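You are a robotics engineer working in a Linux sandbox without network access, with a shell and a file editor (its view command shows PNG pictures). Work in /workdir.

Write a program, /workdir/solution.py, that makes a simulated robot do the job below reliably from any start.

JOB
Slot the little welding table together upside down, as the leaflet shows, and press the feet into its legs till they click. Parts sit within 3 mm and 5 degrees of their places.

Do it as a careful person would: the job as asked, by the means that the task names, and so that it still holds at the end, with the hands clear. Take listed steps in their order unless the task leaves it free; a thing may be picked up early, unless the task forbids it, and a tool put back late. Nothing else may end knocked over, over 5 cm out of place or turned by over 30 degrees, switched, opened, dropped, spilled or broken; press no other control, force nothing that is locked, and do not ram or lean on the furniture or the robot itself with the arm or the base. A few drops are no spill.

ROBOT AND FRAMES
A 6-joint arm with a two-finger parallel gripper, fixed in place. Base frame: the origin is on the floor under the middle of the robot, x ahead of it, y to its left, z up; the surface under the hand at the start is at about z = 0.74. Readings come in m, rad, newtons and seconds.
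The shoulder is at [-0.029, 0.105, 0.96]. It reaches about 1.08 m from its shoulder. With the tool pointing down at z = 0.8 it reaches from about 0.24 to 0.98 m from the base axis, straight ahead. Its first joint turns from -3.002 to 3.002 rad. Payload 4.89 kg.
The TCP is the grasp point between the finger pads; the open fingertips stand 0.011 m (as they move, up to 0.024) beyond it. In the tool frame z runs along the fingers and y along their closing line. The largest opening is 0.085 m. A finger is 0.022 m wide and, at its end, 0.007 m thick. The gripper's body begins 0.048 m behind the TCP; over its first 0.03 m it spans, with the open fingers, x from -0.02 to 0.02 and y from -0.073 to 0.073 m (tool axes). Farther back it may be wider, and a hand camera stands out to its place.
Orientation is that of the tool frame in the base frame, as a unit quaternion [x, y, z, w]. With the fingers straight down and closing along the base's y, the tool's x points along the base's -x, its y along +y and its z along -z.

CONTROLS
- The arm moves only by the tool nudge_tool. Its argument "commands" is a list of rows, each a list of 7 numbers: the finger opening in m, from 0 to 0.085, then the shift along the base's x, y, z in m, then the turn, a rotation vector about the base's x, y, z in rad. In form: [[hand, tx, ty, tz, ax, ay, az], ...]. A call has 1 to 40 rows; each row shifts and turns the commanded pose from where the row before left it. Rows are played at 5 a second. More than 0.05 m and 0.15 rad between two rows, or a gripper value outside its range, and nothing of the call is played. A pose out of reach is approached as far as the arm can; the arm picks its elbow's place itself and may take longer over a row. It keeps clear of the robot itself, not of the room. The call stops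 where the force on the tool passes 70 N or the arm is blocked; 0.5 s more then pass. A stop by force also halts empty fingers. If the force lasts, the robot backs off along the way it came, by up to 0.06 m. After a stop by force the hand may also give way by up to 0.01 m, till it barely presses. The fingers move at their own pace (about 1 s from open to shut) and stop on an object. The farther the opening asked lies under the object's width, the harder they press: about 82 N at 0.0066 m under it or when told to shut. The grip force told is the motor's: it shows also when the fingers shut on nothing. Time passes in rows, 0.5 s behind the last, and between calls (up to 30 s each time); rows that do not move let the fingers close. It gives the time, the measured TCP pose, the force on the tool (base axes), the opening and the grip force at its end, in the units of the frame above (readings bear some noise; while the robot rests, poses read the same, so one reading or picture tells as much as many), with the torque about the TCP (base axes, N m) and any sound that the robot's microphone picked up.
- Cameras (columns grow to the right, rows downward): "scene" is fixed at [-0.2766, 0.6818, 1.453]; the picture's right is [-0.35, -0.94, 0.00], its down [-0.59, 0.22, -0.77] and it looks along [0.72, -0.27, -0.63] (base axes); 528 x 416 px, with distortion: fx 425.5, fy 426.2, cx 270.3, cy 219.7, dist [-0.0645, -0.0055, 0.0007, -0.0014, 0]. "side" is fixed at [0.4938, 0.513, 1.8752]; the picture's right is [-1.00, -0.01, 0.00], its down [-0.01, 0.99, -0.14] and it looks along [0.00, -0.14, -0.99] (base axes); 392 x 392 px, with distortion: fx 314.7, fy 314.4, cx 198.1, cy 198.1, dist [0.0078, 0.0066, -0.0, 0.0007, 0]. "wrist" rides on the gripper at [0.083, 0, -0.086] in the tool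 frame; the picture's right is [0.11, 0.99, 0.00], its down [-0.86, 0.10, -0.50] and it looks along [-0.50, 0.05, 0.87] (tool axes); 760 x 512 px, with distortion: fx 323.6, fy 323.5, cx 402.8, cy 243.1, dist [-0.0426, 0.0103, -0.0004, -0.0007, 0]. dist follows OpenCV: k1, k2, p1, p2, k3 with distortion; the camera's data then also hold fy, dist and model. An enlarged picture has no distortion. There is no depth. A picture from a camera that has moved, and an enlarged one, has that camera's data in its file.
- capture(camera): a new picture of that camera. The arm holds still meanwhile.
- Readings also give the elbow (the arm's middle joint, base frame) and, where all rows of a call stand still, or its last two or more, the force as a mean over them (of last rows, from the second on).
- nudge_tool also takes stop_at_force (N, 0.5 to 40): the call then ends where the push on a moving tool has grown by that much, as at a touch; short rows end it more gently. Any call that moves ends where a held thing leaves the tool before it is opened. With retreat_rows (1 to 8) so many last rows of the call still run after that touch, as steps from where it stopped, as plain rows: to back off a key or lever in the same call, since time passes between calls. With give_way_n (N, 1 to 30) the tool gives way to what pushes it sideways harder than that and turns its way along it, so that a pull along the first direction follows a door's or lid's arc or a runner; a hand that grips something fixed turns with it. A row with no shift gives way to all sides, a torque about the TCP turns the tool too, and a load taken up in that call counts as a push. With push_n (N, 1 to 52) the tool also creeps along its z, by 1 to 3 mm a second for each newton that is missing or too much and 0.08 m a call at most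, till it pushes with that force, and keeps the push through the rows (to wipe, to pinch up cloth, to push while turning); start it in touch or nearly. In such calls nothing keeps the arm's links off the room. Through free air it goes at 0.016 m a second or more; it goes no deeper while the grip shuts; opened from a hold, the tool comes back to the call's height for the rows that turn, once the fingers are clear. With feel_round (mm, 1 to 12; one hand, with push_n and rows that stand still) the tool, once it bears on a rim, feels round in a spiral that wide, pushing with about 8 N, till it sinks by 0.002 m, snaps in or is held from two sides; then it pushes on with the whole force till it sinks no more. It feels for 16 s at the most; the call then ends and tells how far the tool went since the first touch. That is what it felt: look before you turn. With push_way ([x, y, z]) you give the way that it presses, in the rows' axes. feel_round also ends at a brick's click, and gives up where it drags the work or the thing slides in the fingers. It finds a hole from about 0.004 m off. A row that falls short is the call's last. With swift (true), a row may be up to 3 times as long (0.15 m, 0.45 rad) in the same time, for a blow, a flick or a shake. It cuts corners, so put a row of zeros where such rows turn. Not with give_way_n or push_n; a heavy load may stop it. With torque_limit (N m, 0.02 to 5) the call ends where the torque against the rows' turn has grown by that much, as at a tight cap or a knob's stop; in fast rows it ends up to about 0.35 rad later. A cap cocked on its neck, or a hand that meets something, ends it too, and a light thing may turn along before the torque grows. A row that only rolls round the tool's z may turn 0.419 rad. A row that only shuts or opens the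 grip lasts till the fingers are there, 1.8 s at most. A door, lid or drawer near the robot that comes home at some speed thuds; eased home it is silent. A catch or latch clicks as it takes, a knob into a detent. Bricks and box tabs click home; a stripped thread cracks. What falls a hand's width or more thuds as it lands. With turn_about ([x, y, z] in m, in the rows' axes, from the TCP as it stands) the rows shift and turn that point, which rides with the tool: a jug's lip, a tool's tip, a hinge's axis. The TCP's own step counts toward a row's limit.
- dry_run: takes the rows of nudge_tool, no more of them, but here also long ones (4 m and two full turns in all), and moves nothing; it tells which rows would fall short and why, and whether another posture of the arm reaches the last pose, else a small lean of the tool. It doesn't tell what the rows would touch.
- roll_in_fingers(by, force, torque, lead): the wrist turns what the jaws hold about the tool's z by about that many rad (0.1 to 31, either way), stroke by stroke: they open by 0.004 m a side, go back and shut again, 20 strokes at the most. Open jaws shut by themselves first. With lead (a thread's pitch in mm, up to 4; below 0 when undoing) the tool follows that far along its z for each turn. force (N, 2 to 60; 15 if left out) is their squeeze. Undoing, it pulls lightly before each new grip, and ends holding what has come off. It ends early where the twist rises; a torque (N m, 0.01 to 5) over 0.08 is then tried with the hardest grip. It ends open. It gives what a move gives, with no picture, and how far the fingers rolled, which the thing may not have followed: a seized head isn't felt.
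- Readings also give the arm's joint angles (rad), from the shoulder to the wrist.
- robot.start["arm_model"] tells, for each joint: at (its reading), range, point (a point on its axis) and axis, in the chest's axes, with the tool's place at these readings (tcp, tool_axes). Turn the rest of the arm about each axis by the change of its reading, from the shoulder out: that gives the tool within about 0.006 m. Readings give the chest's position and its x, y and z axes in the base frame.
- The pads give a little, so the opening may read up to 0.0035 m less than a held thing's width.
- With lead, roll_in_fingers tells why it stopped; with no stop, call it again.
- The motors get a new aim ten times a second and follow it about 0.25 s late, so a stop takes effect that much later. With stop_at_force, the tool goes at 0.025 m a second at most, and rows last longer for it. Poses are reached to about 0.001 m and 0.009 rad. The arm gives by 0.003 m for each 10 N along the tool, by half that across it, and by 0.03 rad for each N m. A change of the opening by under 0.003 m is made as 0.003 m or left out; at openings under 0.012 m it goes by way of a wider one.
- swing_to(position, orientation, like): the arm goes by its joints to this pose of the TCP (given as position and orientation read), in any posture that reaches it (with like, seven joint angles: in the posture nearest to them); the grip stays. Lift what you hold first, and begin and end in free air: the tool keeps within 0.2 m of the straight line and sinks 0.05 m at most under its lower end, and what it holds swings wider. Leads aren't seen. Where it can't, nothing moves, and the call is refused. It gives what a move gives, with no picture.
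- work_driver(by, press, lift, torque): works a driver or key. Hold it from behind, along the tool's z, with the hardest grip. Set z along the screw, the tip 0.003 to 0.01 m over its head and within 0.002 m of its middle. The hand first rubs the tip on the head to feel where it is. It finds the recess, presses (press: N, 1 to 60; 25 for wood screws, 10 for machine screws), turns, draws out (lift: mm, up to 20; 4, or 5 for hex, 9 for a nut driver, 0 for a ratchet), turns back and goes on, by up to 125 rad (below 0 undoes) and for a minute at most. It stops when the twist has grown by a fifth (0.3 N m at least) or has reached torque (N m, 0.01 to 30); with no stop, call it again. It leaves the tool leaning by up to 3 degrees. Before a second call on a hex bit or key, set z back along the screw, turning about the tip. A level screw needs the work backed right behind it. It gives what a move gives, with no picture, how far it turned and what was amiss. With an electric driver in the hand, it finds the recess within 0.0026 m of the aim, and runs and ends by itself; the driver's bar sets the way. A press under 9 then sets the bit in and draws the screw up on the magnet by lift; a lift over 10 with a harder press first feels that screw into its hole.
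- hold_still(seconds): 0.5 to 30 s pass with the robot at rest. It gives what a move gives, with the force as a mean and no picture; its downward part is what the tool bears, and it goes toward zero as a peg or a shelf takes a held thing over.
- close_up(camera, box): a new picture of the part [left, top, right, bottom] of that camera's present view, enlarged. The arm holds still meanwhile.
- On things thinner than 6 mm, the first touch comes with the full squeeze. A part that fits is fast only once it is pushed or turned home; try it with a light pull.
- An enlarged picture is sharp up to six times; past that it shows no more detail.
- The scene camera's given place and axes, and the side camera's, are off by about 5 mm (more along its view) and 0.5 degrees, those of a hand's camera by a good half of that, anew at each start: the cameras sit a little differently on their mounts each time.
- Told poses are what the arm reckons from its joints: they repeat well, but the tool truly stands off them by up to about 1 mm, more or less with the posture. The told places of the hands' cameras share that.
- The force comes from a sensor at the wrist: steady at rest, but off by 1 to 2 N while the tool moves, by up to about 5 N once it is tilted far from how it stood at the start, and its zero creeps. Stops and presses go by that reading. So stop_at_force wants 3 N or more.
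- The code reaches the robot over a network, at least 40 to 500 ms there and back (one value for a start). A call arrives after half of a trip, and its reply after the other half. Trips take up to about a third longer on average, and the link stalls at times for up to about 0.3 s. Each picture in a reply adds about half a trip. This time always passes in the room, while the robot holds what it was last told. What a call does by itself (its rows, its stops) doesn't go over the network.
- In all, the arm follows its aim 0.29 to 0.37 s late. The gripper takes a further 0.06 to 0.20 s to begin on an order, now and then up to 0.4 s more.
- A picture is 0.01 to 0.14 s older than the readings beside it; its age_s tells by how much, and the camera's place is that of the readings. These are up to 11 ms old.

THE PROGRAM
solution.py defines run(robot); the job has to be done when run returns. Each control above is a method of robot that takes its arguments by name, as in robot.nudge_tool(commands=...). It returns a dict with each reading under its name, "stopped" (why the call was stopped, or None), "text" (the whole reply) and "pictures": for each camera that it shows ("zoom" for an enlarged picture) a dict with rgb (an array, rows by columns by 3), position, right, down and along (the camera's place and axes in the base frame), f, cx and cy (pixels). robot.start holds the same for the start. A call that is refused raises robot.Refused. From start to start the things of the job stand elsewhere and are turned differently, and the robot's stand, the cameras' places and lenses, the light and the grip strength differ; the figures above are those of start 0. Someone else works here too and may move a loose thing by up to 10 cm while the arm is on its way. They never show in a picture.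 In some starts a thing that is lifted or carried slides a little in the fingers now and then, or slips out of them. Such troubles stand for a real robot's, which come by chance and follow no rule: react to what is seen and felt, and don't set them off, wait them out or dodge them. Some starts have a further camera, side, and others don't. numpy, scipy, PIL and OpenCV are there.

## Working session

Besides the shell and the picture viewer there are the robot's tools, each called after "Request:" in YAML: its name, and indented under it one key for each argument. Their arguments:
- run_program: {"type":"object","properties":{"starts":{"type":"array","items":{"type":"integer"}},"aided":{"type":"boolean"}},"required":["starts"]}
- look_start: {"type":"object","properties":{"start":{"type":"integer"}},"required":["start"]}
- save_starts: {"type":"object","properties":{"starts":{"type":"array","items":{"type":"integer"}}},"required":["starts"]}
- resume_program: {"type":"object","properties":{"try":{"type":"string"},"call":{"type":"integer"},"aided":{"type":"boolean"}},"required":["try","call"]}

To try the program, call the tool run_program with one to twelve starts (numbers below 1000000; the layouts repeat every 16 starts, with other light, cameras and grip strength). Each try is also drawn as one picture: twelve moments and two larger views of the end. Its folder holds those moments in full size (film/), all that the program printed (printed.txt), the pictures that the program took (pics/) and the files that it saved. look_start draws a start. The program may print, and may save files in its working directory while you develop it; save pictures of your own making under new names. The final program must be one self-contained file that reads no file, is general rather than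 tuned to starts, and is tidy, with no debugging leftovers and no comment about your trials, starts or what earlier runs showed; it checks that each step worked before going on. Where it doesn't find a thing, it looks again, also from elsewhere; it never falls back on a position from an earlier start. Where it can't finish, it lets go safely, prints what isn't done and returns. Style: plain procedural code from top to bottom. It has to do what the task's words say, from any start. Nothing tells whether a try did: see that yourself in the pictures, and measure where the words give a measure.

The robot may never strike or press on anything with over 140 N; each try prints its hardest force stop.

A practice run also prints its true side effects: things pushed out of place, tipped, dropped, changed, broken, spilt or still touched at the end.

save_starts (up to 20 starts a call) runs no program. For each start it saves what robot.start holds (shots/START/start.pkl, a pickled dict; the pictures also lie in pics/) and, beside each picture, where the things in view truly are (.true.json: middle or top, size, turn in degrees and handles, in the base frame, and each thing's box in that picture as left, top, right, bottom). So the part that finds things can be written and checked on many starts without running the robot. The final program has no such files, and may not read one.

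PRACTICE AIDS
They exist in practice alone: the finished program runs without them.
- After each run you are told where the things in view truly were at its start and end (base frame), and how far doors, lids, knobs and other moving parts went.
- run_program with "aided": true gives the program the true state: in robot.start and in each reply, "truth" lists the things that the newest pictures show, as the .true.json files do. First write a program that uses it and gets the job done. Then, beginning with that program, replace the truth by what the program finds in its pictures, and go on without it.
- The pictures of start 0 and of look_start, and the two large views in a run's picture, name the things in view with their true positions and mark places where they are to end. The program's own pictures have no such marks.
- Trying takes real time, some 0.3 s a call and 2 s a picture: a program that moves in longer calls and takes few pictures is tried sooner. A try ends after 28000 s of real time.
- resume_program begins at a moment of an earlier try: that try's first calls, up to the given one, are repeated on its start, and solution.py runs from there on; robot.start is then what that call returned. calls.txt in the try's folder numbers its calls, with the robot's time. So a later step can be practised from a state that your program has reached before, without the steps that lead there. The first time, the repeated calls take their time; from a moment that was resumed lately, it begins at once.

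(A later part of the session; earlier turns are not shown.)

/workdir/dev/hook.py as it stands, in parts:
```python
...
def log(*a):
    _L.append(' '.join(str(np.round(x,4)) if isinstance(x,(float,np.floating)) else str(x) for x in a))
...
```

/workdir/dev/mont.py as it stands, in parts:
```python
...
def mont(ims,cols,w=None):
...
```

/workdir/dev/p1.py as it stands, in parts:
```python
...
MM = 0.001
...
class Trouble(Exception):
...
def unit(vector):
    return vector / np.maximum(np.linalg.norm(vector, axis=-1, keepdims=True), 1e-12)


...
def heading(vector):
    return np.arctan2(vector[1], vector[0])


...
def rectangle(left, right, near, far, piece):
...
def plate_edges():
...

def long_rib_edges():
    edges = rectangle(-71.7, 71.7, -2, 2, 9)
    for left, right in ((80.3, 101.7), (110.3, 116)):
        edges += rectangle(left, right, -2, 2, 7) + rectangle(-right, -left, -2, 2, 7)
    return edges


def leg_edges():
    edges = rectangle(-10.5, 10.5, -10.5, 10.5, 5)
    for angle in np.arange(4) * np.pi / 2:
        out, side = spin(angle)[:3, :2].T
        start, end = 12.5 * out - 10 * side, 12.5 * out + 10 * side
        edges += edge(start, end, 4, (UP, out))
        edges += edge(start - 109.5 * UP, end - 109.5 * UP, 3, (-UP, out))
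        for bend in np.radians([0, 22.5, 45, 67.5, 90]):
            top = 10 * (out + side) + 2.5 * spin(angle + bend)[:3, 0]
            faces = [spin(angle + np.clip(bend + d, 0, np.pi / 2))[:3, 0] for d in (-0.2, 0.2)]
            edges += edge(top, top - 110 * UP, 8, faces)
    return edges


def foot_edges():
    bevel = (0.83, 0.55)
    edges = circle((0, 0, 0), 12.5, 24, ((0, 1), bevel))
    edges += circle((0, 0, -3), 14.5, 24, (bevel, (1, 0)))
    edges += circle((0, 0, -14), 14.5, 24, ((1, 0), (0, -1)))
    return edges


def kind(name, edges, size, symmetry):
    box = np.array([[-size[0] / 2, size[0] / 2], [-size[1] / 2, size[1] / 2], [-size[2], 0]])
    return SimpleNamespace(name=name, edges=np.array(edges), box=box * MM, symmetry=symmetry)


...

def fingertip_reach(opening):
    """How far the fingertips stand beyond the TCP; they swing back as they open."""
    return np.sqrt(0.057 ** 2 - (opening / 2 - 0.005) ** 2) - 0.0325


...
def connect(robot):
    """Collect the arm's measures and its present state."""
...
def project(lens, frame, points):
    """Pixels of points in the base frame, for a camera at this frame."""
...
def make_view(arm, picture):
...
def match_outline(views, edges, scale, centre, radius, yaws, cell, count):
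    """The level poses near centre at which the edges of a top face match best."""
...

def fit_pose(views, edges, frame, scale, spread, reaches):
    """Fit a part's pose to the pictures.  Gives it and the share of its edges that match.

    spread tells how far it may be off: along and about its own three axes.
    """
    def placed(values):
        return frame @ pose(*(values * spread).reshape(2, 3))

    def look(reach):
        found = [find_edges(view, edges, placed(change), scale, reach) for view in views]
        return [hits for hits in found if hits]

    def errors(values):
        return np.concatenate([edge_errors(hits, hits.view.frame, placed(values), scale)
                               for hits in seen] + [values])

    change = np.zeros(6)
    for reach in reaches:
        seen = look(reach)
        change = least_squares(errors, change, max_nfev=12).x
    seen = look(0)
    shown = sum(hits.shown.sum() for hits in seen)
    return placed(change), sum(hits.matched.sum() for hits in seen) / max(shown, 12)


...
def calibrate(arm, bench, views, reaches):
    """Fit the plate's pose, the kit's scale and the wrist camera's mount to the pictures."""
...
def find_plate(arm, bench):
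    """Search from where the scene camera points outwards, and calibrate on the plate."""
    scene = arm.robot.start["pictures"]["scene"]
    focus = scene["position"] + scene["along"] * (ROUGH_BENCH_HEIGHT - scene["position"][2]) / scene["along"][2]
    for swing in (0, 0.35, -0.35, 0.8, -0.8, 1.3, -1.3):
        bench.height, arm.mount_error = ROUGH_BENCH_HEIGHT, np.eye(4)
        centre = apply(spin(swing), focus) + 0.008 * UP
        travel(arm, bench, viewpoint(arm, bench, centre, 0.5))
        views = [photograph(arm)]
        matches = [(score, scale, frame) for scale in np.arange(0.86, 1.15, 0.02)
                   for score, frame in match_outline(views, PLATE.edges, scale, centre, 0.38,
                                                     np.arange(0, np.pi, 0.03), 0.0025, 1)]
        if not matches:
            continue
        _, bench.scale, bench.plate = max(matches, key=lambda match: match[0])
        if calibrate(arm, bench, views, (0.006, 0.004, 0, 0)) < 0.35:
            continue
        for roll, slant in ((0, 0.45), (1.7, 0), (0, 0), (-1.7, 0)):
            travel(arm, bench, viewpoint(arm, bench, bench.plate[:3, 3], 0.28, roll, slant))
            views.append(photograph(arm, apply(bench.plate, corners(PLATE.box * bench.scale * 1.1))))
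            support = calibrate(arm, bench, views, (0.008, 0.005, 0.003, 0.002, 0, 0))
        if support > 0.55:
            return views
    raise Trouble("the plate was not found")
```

```bash
cd /workdir; for D in $(ls -d runs/*|tail -8); do echo $D $(tail -1 $D/log.txt); grep calib $D/log.txt | sed -n '1p;$p'; grep -c "reach" $D/log.txt; done
```

```text
runs/007_start10 cpu 4.0488
calib 1 0.9946 [656.2  555.13 747.8 ] 128.4761 [-0.05 -0.02] 1.0375 [ 0.03  0.01 -0.03] [0.4  0.24 0.11]
calib 5 0.9902 [658.14 558.1  744.94] 128.7864 [ 0.2  -1.24] 1.0501 [ 0.23  2.71 -2.01] [-1.21  2.57 -3.97]
0
runs/007_start13 cpu 4.0904
calib 1 0.9946 [473.24 493.85 748.76] 142.3055 [-0.    0.04] 1.0293 [-0.01 -0.05  0.11] [-0.33  0.2   0.1 ]
calib 5 0.9728 [475.85 496.19 753.16] 142.0984 [-0.49  0.45] 1.0259 [-1.9   2.49 -2.45] [-5.65 -0.9   3.9 ]
0
runs/007_start14 cpu 4.2095
calib 1 1.0 [622.94 301.47 747.66] 83.5408 [-0.07 -0.02] 0.9763 [-0.03  0.04 -0.04] [0.58 0.22 0.14]
calib 5 0.9815 [624.01 307.12 750.8 ] 83.4719 [-1.82 -1.13] 0.9607 [0.77 1.65 5.18] [-2.55  2.22  2.71]
0
runs/007_start22 cpu 3.9877
calib 1 0.9946 [489.66 423.48 747.88] 122.8105 [ 0.08 -0.07] 1.018 [ 0.01 -0.03 -0.03] [-0.07 -0.85 -0.3 ]
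calib 5 0.9989 [491.59 425.9  745.07] 122.8261 [ 0.66 -1.73] 1.0359 [ 1.02  4.12 -5.7 ] [ 1.01 -3.77 -0.5 ]
0
runs/007_start3 cpu 4.1246
calib 1 1.0 [645.57 471.55 748.3 ] 158.5072 [-0.05  0.17] 1.0643 [-0.05  0.01  0.05] [-0.73  1.28  0.49]
calib 5 0.9848 [640.55 471.7  756.6 ] 158.5576 [0.75 0.98] 1.0473 [-1.49 -2.78 -2.04] [-3.02  8.54  1.45]
0
runs/007_start4 cpu 4.0588
calib 1 1.0 [440.3  550.87 747.2 ] 80.77 [ 0.07 -0.1 ] 1.0104 [-0.01  0.04 -0.12] [ 0.46 -0.97 -0.33]
calib 5 0.9902 [440.94 551.69 756.35] 80.9291 [ 0.37 -0.37] 0.9873 [0.05 1.02 3.46] [ 0.56 -4.16 -4.57]
0
runs/007_start8 cpu 4.0117
calib 1 1.0 [553.12 432.03 747.9 ] 172.9316 [0.03 0.03] 0.9981 [-0.01 -0.04 -0.04] [-0.37  0.03 -0.04]
calib 5 0.9783 [549.39 434.72 753.6 ] 173.1423 [0.36 0.27] 0.9842 [1.66 0.41 1.42] [ 1.55  4.05 -2.54]
0
runs/007_start9 cpu 4.1189
calib 1 0.9891 [576.64 517.28 748.32] 123.618 [-0.01 -0.  ] 0.9235 [ 0.05 -0.02  0.04] [0.12 0.14 0.03]
calib 5 0.9946 [575.18 521.11 741.85] 123.7381 [0.35 1.05] 0.9217 [ 0.56 -1.21  5.89] [-2.09  6.41 -0.67]
0
```

```bash
cd /workdir
cat > dev/lib.py <<'E'
import pickle,cv2,numpy as np,sys,glob,json,types,os
sys.path.insert(0,'/workdir/dev');from mont import mont
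from types import SimpleNamespace as N
np.set_printoptions(precision=2,suppress=True,linewidth=200)
S=types.ModuleType('S');exec(compile(''.join(open(f).read() for f in sorted(glob.glob('/workdir/dev/p[0-9].py'))),'/workdir/solution.py','exec'),S.__dict__)
def load(d):
    D=pickle.load(open(d+'/dbg.pkl','rb'));arm=S.connect(N(start=D['start']));arm.mount_error=D['err'];bench=N(**D['bench'])
    files=[f for f in sorted(glob.glob(d+'/pics/*.png'),key=lambda f:int(os.path.basename(f).split('_')[0])) if '/000_' not in f];views=[]
    for f,v in zip(files,D['views']):
        arm.reading={'grip_width':v['grip']};w=S.make_view(arm,dict(v['pic'],rgb=cv2.imread(f)[...,::-1]));w.n=v['n'];w.file=f;w.truth=v['truth'];w.grip=v['grip'];views.append(w)
    return arm,bench,views,D['start'].get('truth')
def bgr(im,g=.7): return np.ascontiguousarray((255*(np.clip(im[...,::-1],0,255)/255.)**g).astype(np.uint8))
E
python3 - <<'E'
import sys;sys.path.insert(0,'dev');from lib import *
ims=[]
for d in sorted(glob.glob('runs/007*')):
    arm,b,V,T=load(d)
    ims+=[bgr(V[i].lens['rgb'][::-1,::-1]) for i in(7,8,9)]
cv2.imwrite('dev/a.png',mont(ims[:12],3,560))
E
```

```text
(no output)
```

View /workdir/dev/a.png

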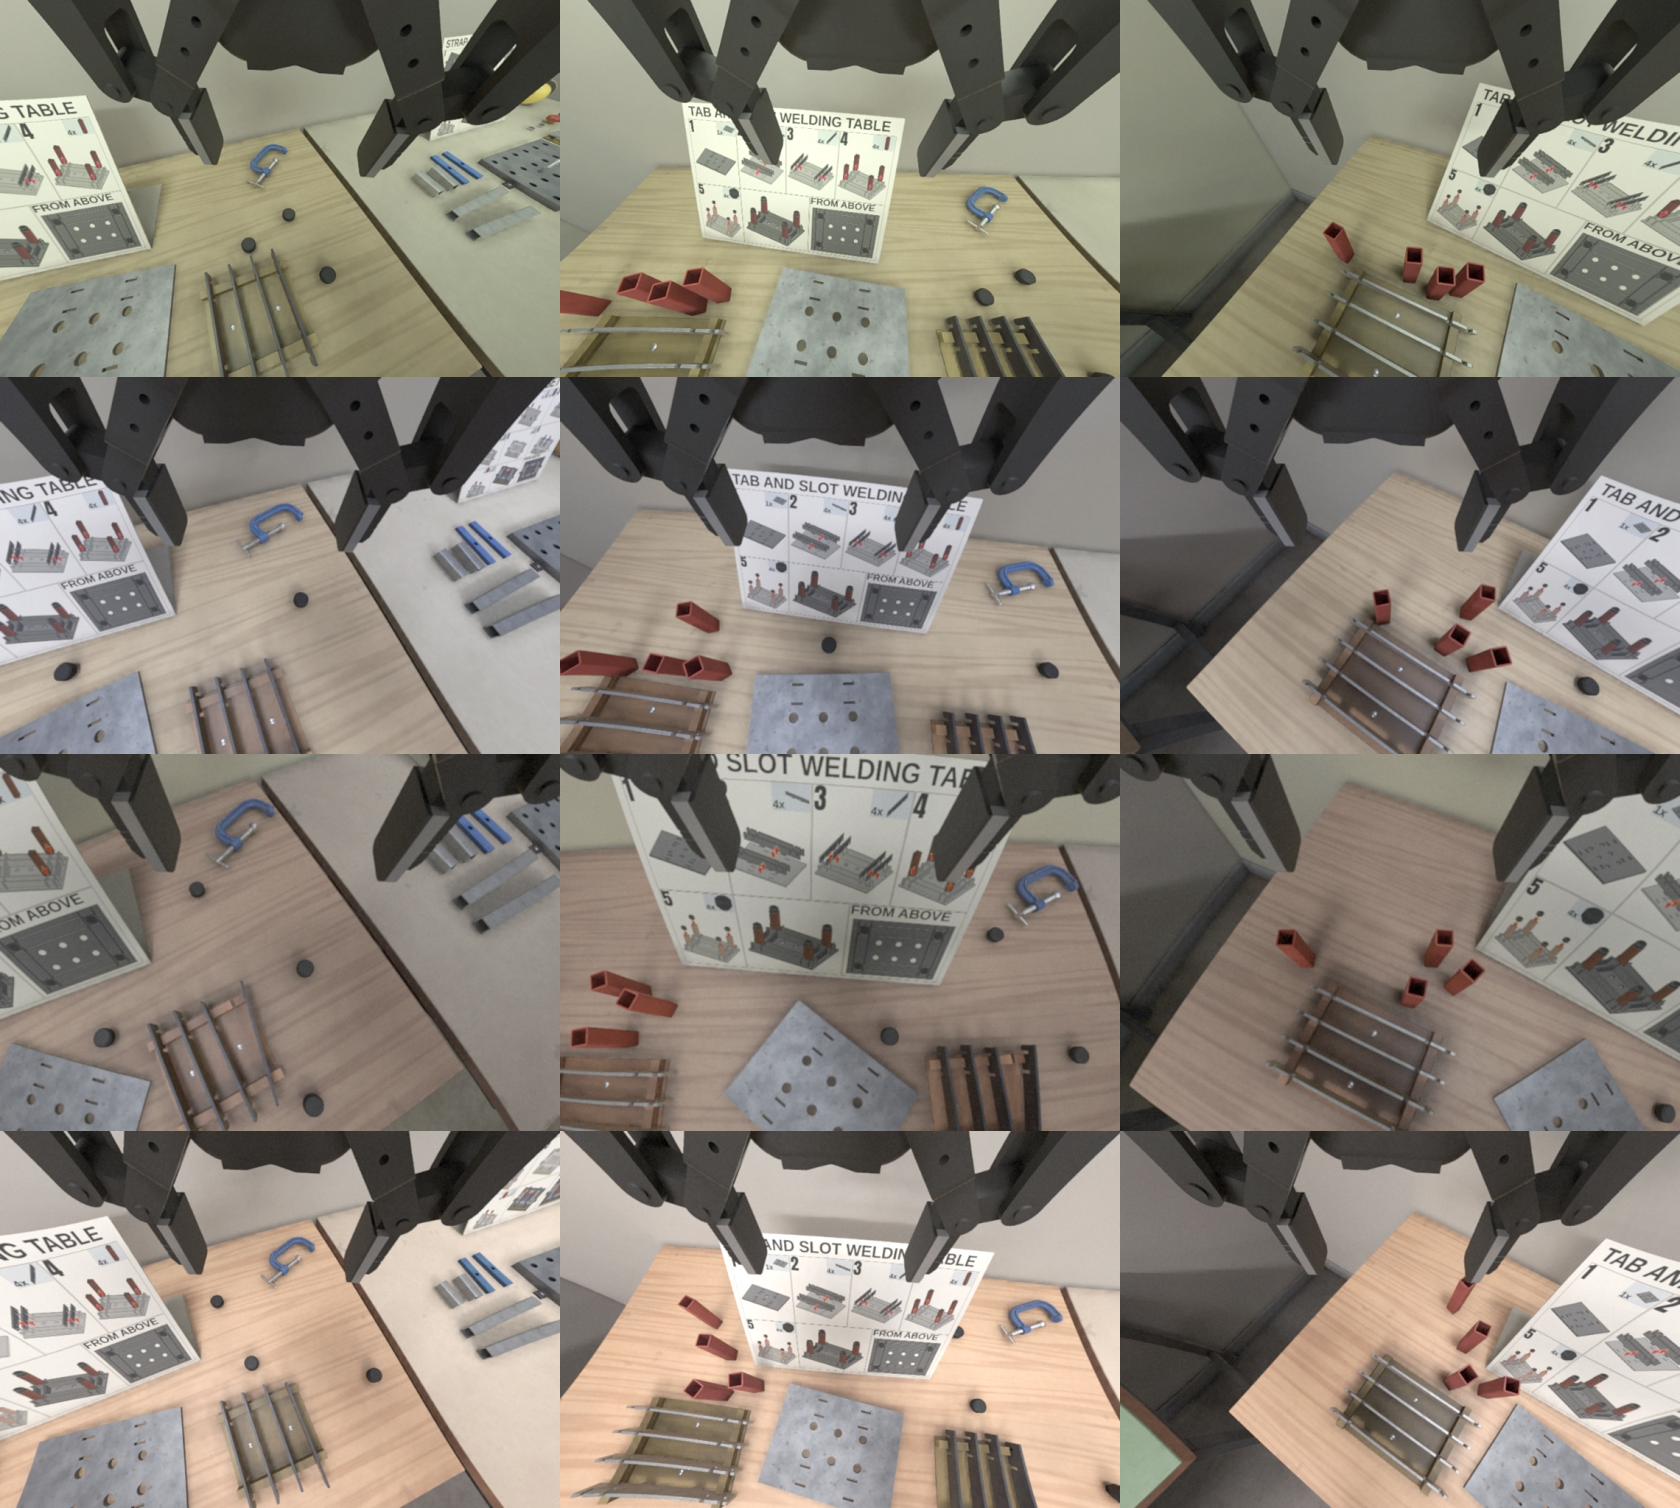

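```bash
cd /workdir; cat > dev/t4.py <<'E'
import sys;sys.path.insert(0,'dev');from lib import *
from scipy.optimize import least_squares
def tri(V,obs,row):
    f=lambda P:np.concatenate([S.project(V[7+int(x//560)].lens,V[7+int(x//560)].frame,P)-([759,511]-np.array([x%560,y-row])*760/560) for x,y in obs])
    return least_squares(f,[.7,.6,.8]).x
for s,row,o in[(10,0,[[(701,237),(1427,217)],[(879,262),(153,247)],[(682,103),(1478,84)],[(905,114),(85,97)]]),(22,1131,[[(752,1370),(1487,1365)],[(931,1378),(201,1356)],[(720,1240),(1605,1240)],[(993,1251),(141,1210)]]),(13,377,[[(742,606),(1500,609)],[(927,633),(174,615)],[(729,470),(1602,477)]])]:
    arm,b,V,T=load(f'runs/007_start{s}');P=np.array([tri(V,x,row) for x in o]);u=S.unit(P[1]-P[0]);B=np.array([u,np.cross(S.UP,u),S.UP])
    print(s,b.scale,np.degrees(S.heading(u)),((P-[*P[0,:2],b.height])@B.T*1000).round().tolist(),B@((P[0]+P[1])/2-b.plate[:3,3]))
import time
for d in sorted(glob.glob('runs/007*')):
    arm,b,V,T=load(d);print(d)
    for name,K,h,yaws,cell,vs in[('long rib',S.LONG_RIB,45,np.arange(0,np.pi,.015),.001,[10,11,9]),('cross rib',S.CROSS_RIB,45,np.arange(0,np.pi,.02),.001,[5,6,7]),('table leg',S.LEG,110,np.arange(0,np.pi/2,.1),.001,[9,10]),('rubber foot',S.FOOT,20,[0],.001,[5,7])]:
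        tp=np.array([t['centre'] for t in T if t['name']==name]);c=np.r_[tp.mean(0)[:2],b.height+h*b.scale/1000]
        E=K.edges[(abs(K.edges[:,:2,2]+(.003 if K is S.FOOT else 0))<1e-6).all(1)];t0=time.time()
        m=S.match_outline([V[i] for i in vs],E,b.scale,c,.28,yaws,cell,9)
        print('  ',name,'%.1fs'%(time.time()-t0),' '.join('%.2f/%.0f'%(sc,np.linalg.norm(tp[:,:2]-f[:2,3],axis=1).min()*1000) for sc,f in m), np.mean([t['foot_top_z'][1]-b.height for t in T if t['name']==name])/b.scale)
E
python3 dev/t4.py
```

```text
10 1.0500692581855209 -48.83238159637324 [[-0.0, 0.0, 12.0], [421.0, 0.0, 1.0], [-7.0, 150.0, 261.0], [413.0, 147.0, 265.0]] [-0.13  0.14 -0.  ]
22 1.035900697558604 -45.427435250450415 [[-1.0, 0.0, 19.0], [404.0, 0.0, 7.0], [2.0, 144.0, 247.0], [429.0, 174.0, 222.0]] [0.01 0.15 0.  ]
13 1.0259381574237474 -46.66338663135435 [[-0.0, 0.0, 11.0], [389.0, 0.0, 9.0], [1.0, 146.0, 241.0]] [-0.01  0.2   0.  ]
runs/007_start10
   long rib 1.6s 0.92/1 0.90/1 0.89/1 0.88/1 0.71/31 0.70/9 0.70/30 0.69/23 0.68/30 0.04519881320771198
   cross rib 1.2s 0.86/2 0.82/2 0.78/11 0.78/2 0.74/20 0.73/239 0.72/223 0.72/224 0.71/12 0.04519881320771198
   table leg 0.2s 0.95/1 0.91/1 0.90/1 0.88/1 0.63/170 0.63/23 0.52/180 0.52/145 0.52/97 0.10995644654467998
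   rubber foot 0.1s 0.93/3 0.93/2 0.93/4 0.88/5 0.41/94 0.41/63 0.40/93 0.39/111 0.37/157 0.02234317791231147
runs/007_start13
   long rib 1.7s 0.89/1 0.86/1 0.84/0 0.82/1 0.68/9 0.68/31 0.67/31 0.66/31 0.65/9 0.043905916228440006
   cross rib 1.2s 0.90/2 0.87/246 0.83/2 0.82/232 0.82/231 0.81/231 0.80/232 0.80/1 0.76/1 0.043905916228440006
   table leg 0.2s 0.94/1 0.92/2 0.91/2 0.88/1 0.67/22 0.53/21 0.52/167 0.46/158 0.44/165 0.1092119968290923
   rubber foot 0.1s 0.81/2 0.37/177 0.37/227 0.35/209 0.35/154 0.34/216 0.34/165 0.33/222 0.33/181 0.02246212856852429
runs/007_start14
   long rib 1.6s 0.89/1 0.88/1 0.86/1 0.84/1 0.73/8 0.70/28 0.69/8 0.69/28 0.68/8 0.04463827375075565
   cross rib 1.2s 0.86/2 0.85/248 0.85/246 0.83/235 0.81/226 0.80/228 0.80/228 0.80/2 0.80/231 0.04463827375075565
   table leg 0.2s 0.92/0 0.90/2 0.90/2 0.87/1 0.47/97 0.47/190 0.46/199 0.46/262 0.45/124 0.11021407664245393
   rubber foot 0.1s 0.94/3 0.92/2 0.81/3 0.80/1 0.40/153 0.39/119 0.37/121 0.33/141 0.32/157 0.02277967278685619
runs/007_start22
   long rib 1.7s 0.87/1 0.87/2 0.85/3 0.81/1 0.71/7 0.68/8 0.66/29 0.65/29 0.65/29 0.04461337972888822
   cross rib 1.2s 0.86/241 0.85/243 0.82/3 0.82/227 0.82/223 0.81/225 0.81/224 0.81/226 0.76/3 0.04461337972888822
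   table leg 0.2s 0.93/2 0.89/3 0.85/2 0.85/2 0.56/262 0.55/121 0.49/246 0.48/23 0.46/239 0.11025673739846155
   rubber foot 0.1s 0.96/1 0.92/6 0.91/4 0.35/169 0.34/10 0.31/130 0.31/188 0.30/184 0.30/147 0.02241047934065015
runs/007_start3
   long rib 1.8s 0.84/1 0.82/1 0.80/1 0.79/1 0.67/9 0.66/31 0.66/31 0.66/32 0.65/31 0.046573441954732404
   cross rib 1.2s 0.89/243 0.83/225 0.82/228 0.82/1 0.81/226 0.81/225 0.81/225 0.76/1 0.75/133 0.046573441954732404
   table leg 0.2s 0.91/1 0.90/0 0.86/0 0.80/3 0.64/22 0.63/23 0.54/15 0.49/23 0.47/174 0.11150058680339368
   rubber foot 0.1s 0.96/1 0.95/2 0.88/5 0.72/3 0.41/130 0.39/79 0.38/117 0.37/116 0.36/101 0.023657979066969564
runs/007_start4
   long rib 1.8s 0.88/1 0.86/1 0.86/1 0.84/1 0.66/29 0.66/9 0.65/29 0.64/28 0.62/29 0.04512340093033745
   cross rib 1.3s 0.85/0 0.84/248 0.82/231 0.82/233 0.80/232 0.80/232 0.80/1 0.80/0 0.78/1 0.04512340093033745
   table leg 0.2s 0.92/2 0.88/0 0.85/2 0.85/1 0.56/138 0.53/21 0.52/106 0.47/96 0.47/32 0.10994507633607797
   rubber foot 0.1s 0.94/3 0.93/1 0.86/4 0.85/2 0.38/72 0.36/116 0.34/168 0.33/133 0.33/98 0.023853788687828805
runs/007_start8
   long rib 1.7s 0.88/1 0.85/1 0.84/2 0.81/2 0.67/29 0.67/27 0.66/29 0.66/29 0.65/9 0.04497868383090948
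   cross rib 1.2s 0.89/251 0.88/1 0.87/235 0.85/234 0.85/234 0.80/2 0.74/1 0.73/101 0.73/95 0.04497868383090948
   table leg 0.2s 0.90/2 0.89/1 0.88/1 0.84/1 0.68/142 0.66/185 0.63/21 0.60/136 0.60/178 0.11000507524867136
   rubber foot 0.1s 0.89/4 0.80/6 0.79/2 0.70/95 0.57/19 0.53/113 0.51/4 0.49/162 0.44/66 0.02364189914695633
runs/007_start9
   long rib 1.6s 0.81/2 0.80/1 0.77/2 0.77/0 0.66/29 0.65/28 0.63/25 0.63/36 0.62/29 0.0461406994487912
   cross rib 1.2s 0.85/3 0.84/254 0.84/255 0.82/239 0.82/238 0.81/237 0.80/237 0.80/237 0.80/237 0.0461406994487912
   table leg 0.2s 0.89/2 0.87/0 0.87/1 0.81/0 0.70/139 0.52/143 0.51/21 0.50/116 0.50/21 0.11124059657541667
   rubber foot 0.1s 0.92/5 0.91/5 0.86/5 0.45/52 0.42/14 0.40/153 0.40/200 0.39/178 0.39/100 0.024440733739916006
```

```bash
cd /workdir; python3 - <<'E'
s=open('dev/p1.py').read()
a=s.index('def long_rib_edges');b=s.index('def leg_edges')
s=s[:a]+'''def rib_edges(stretches):
    """The stretches of a rib's top face; their short ends are repeated to give them weight."""
    edges = sum((rectangle(left, right, -2, 2, 9) for left, right in stretches), [])
    ends = [piece for piece in edges if abs(piece[0][0] - piece[1][0]) < 1e-6]
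    return edges + ends * (12 // len(ends))


'''+s[b:]
a=s.index('def kind(');b=s.index('def fingertip_reach')
s=s[:a]+'''def shape(name, edges, size, symmetry, top):
    """A kind of part.  top is the height of its top face over the bench at the start."""
    box = np.array([[-size[0] / 2, size[0] / 2], [-size[1] / 2, size[1] / 2], [-size[2], 0]])
    return SimpleNamespace(name=name, edges=np.array(edges), box=box * MM, symmetry=symmetry,
                           top=top * MM)


LONG_RIB_TOP = [(-116, -110.3), (-101.7, -80.3), (-71.7, 71.7), (80.3, 101.7), (110.3, 116)]
PLATE = shape("plate", plate_edges(), (244, 184, 8), 2, 8)
LONG_RIB = shape("long rib", rib_edges(LONG_RIB_TOP), (236, 4, 39.5), 2, 45)
CROSS_RIB = shape("cross rib", rib_edges([(-88, 88)]), (176, 4, 32), 2, 45)
LEG = shape("leg", leg_edges(), (25, 25, 110), 4, 110)
FOOT = shape("foot", foot_edges(), (29, 29, 23), 24, 23)


'''+s[b:]
s=s.replace('''    seen = look(0)
    shown = sum(hits.shown.sum() for hits in seen)
    return placed(change), sum(hits.matched.sum() for hits in seen) / max(shown, 12)
''','''    return placed(change), support(edges, look(0))
''')
s=s.replace('''def fit_pose(''','''def support(edges, seen):
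    """The share of matched edges: lengthwise or crosswise, whichever is lower."""
    lengthwise = np.abs(edges[:, 1] - edges[:, 0]).argmax(1) != 1
    shares = []
    for group in (lengthwise, ~lengthwise):
        matched = [match for hits in seen for match in hits.matched[group[hits.shown]]]
        shares.append(sum(matched) / max(len(matched), 2))
    return min(shares)


def fit_pose(''')
s=s.replace('''            support = calibrate(arm, bench, views, (0.008, 0.005, 0.003, 0.002, 0, 0))
        if support > 0.55:''','''            matched = calibrate(arm, bench, views, (0.008, 0.005, 0.003, 0.002, 0, 0))
        if matched > 0.55:''')
open('dev/p1.py','w').write(s)
E
cat > dev/t5.py <<'E'
import sys;sys.path.insert(0,'dev');from lib import *
import time
for d in sorted(glob.glob('runs/007*')):
    arm,b,V,T=load(d);print(d);W=[V[i] for i in(0,5,8,10)]
    for name,K,yaws,Z in[('long rib',S.LONG_RIB,np.arange(0,np.pi,.018),[12,13]),('cross rib',S.CROSS_RIB,np.arange(0,np.pi,.022),[14,15]),('table leg',S.LEG,np.arange(0,np.pi/2,.1),[17]),('rubber foot',S.FOOT,[0],[16])]:
      for vs,rad in((W,.6),([V[i] for i in Z],.2)):
        tp=np.array([t['centre'] for t in T if t['name']==name]);c=np.r_[b.plate[:2,3] if rad>.5 else tp.mean(0)[:2],b.height+K.top*b.scale]
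        E=K.edges[(K.edges[:,:2,2]>-.004).all(1)];t0=time.time()
        m=S.match_outline(vs,E,b.scale,c,rad if rad>.5 else .3,yaws,.0012,7);o=[]
        for sc,f in m:
            f,su=S.fit_pose(vs,K.edges,f,b.scale,np.array([.003,.003,.001,0,0,.1]),(.003,.0015,0))
            e=np.linalg.norm(tp[:,:2]-f[:2,3],axis=1).min()*1000
            o.append('%s%.0f/%.0f'%('' if e<3 else '!',sc*100,su*100))
        print('  ',name[:5],' '.join(o),end='\n' if rad<.5 else ' |')
E
time python3 dev/t5.py
```

```text
runs/007_start10
   long  72/85 72/83 70/95 67/91 !57/47 !55/43 !54/49 |   long  81/99 78/95 75/99 72/95 !57/45 !55/40 !55/40
   cross !87/50 !83/60 !82/100 78/94 !77/75 !77/83 !77/86 |   cross 91/100 88/100 86/98 86/99 !67/50 !61/25 !61/50
   table 92/66 90/68 88/78 84/77 !55/11 !54/5 !54/32 |   table 97/97 92/100 !57/26 !57/63 !56/20 !51/25 !50/20
   rubbe 85/78 80/83 79/83 77/77 !67/38 !47/43 !39/53 |   rubbe 87/56 81/75 48/55 !30/48 !29/17 !28/22 !27/20
runs/007_start13
   long  71/90 68/96 67/90 67/85 !54/50 !53/50 !52/60 |   long  76/100 76/99 70/95 67/99 !55/40 !55/40 !53/57
   cross 86/97 83/96 79/93 !77/99 77/65 !73/99 !72/100 |   cross 91/98 89/92 87/98 87/96 !64/25 !61/31 !60/25
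   table 93/69 90/60 87/68 86/75 !75/17 !72/23 !61/26 |   table 97/100 96/100 95/86 92/100 !89/25 !63/37 !59/20
   rubbe 78/80 78/76 !78/41 !69/38 !39/33 !36/46 !35/52 |   rubbe !37/29 !32/18 !23/6 !23/23 !20/22 !16/0
runs/007_start14
   long  84/95 78/90 76/96 71/95 !63/35 !59/40 !59/50 |   long  87/99 86/97 83/99 80/90 !61/40 !60/50 !59/40
   cross 78/93 !78/100 77/75 !76/94 !74/100 74/90 !73/97 |   cross 86/75 86/75 85/75 85/99 !61/25 !60/25 !59/50
   table 88/60 87/58 86/61 !85/23 84/72 !81/26 !67/28 |   table 96/100 95/100 94/84 !72/31 !64/20 !63/26 !56/43
   rubbe 84/76 78/71 77/78 75/76 !44/15 !44/26 !43/28 |   rubbe 83/81 !29/16 !28/28 !28/28 !28/26 !27/13 !27/30
runs/007_start22
   long  76/91 72/82 72/89 68/89 !54/48 !52/60 !51/49 |   long  84/85 84/95 81/85 80/94 !61/40 !61/45 !60/40
   cross !83/71 !81/83 80/74 !80/86 75/89 !74/86 73/92 |   cross 93/100 88/100 87/99 87/96 !73/26 !64/38 !63/26
   table 90/75 86/72 85/80 78/71 !76/16 !75/17 !60/36 |   table 94/100 94/100 !57/20 !47/0 !45/14 !44/20 !43/11
   rubbe 88/78 !79/80 78/83 48/65 !44/50 !40/22 !40/36 |   rubbe 82/64 !37/38 !34/21 !31/31 !30/25 !28/25 !28/34
runs/007_start3
   long  71/82 69/68 66/74 59/83 !54/40 !54/50 !52/31 |   long  80/95 80/100 78/85 71/90 !59/35 !58/35 !57/40
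   cross 79/76 !78/86 78/60 77/91 76/80 !75/57 !70/81 |   cross 91/98 88/99 87/99 76/75 !65/0 !62/32 !60/36
   table 83/63 82/66 80/70 74/72 !73/36 !72/27 !72/32 |   table 97/100 96/84 92/100 !74/21 !73/21 !67/21 !67/6
   rubbe 91/76 82/73 78/75 78/79 !70/29 !46/36 !40/31 |   rubbe 83/74 !34/7 !33/22 !32/24 !32/33 !32/19 !32/16
runs/007_start4
   long  75/91 74/94 73/86 71/80 !59/70 !56/43 !54/34 |   long  81/100 79/90 76/95 74/99 !57/40 !56/40 !56/25
   cross 83/96 82/95 81/99 80/93 !78/57 !71/57 !70/71 |   cross 86/98 83/96 80/75 76/98 !58/68 !57/32 !57/31
   table 88/62 88/65 86/64 83/62 !74/38 !72/26 !72/39 |   table 95/100 !64/29 !49/17 !49/19 !49/21 !47/21 !47/26
   rubbe 88/78 84/82 81/79 77/74 !76/46 !52/30 !49/50 |   rubbe 88/71 !46/48 !42/28 !35/43 !35/52 !33/30 !33/19
runs/007_start8
   long  75/85 75/92 72/90 68/90 !56/48 !55/55 !54/25 |   long  82/95 80/99 79/100 77/95 !58/40 !57/40 !56/40
   cross !80/92 78/60 77/74 !77/91 77/74 !76/100 !74/83 |   cross 90/98 89/99 88/75 84/75 !58/50 !57/29 !55/25
   table 89/68 87/70 86/73 85/66 !78/29 !78/26 !74/36 |   table 97/100 96/97 !75/25 !73/25 !70/43 !58/21 !55/22
   rubbe !82/50 !79/56 79/79 77/83 75/81 74/82 !49/46 |   rubbe 88/70 84/68 !42/43 !39/50 !35/43 !34/33 !32/52
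runs/007_start9
   long  !65/78 65/78 !60/89 55/82 !53/47 !49/46 !49/40 |   long  85/99 84/95 82/100 72/95 !62/35 !57/35 !55/45
   cross 78/62 73/58 73/64 !71/90 !70/82 70/68 !70/93 |   cross 88/75 87/98 82/98 !81/41 !76/48 !63/50 !63/44
   table 84/61 83/72 !83/34 !80/43 77/68 75/68 !52/28 |   table 98/100 94/100 94/97 !80/19 !63/31 !57/26 !55/37
   rubbe !81/52 !79/50 79/59 76/76 69/79 68/77 !46/31 |   rubbe 87/56 86/70 85/72 !36/29 !35/33 !35/44 !33/29
real	1m39.699s
user	1m38.691s
sys	0m2.050s
```

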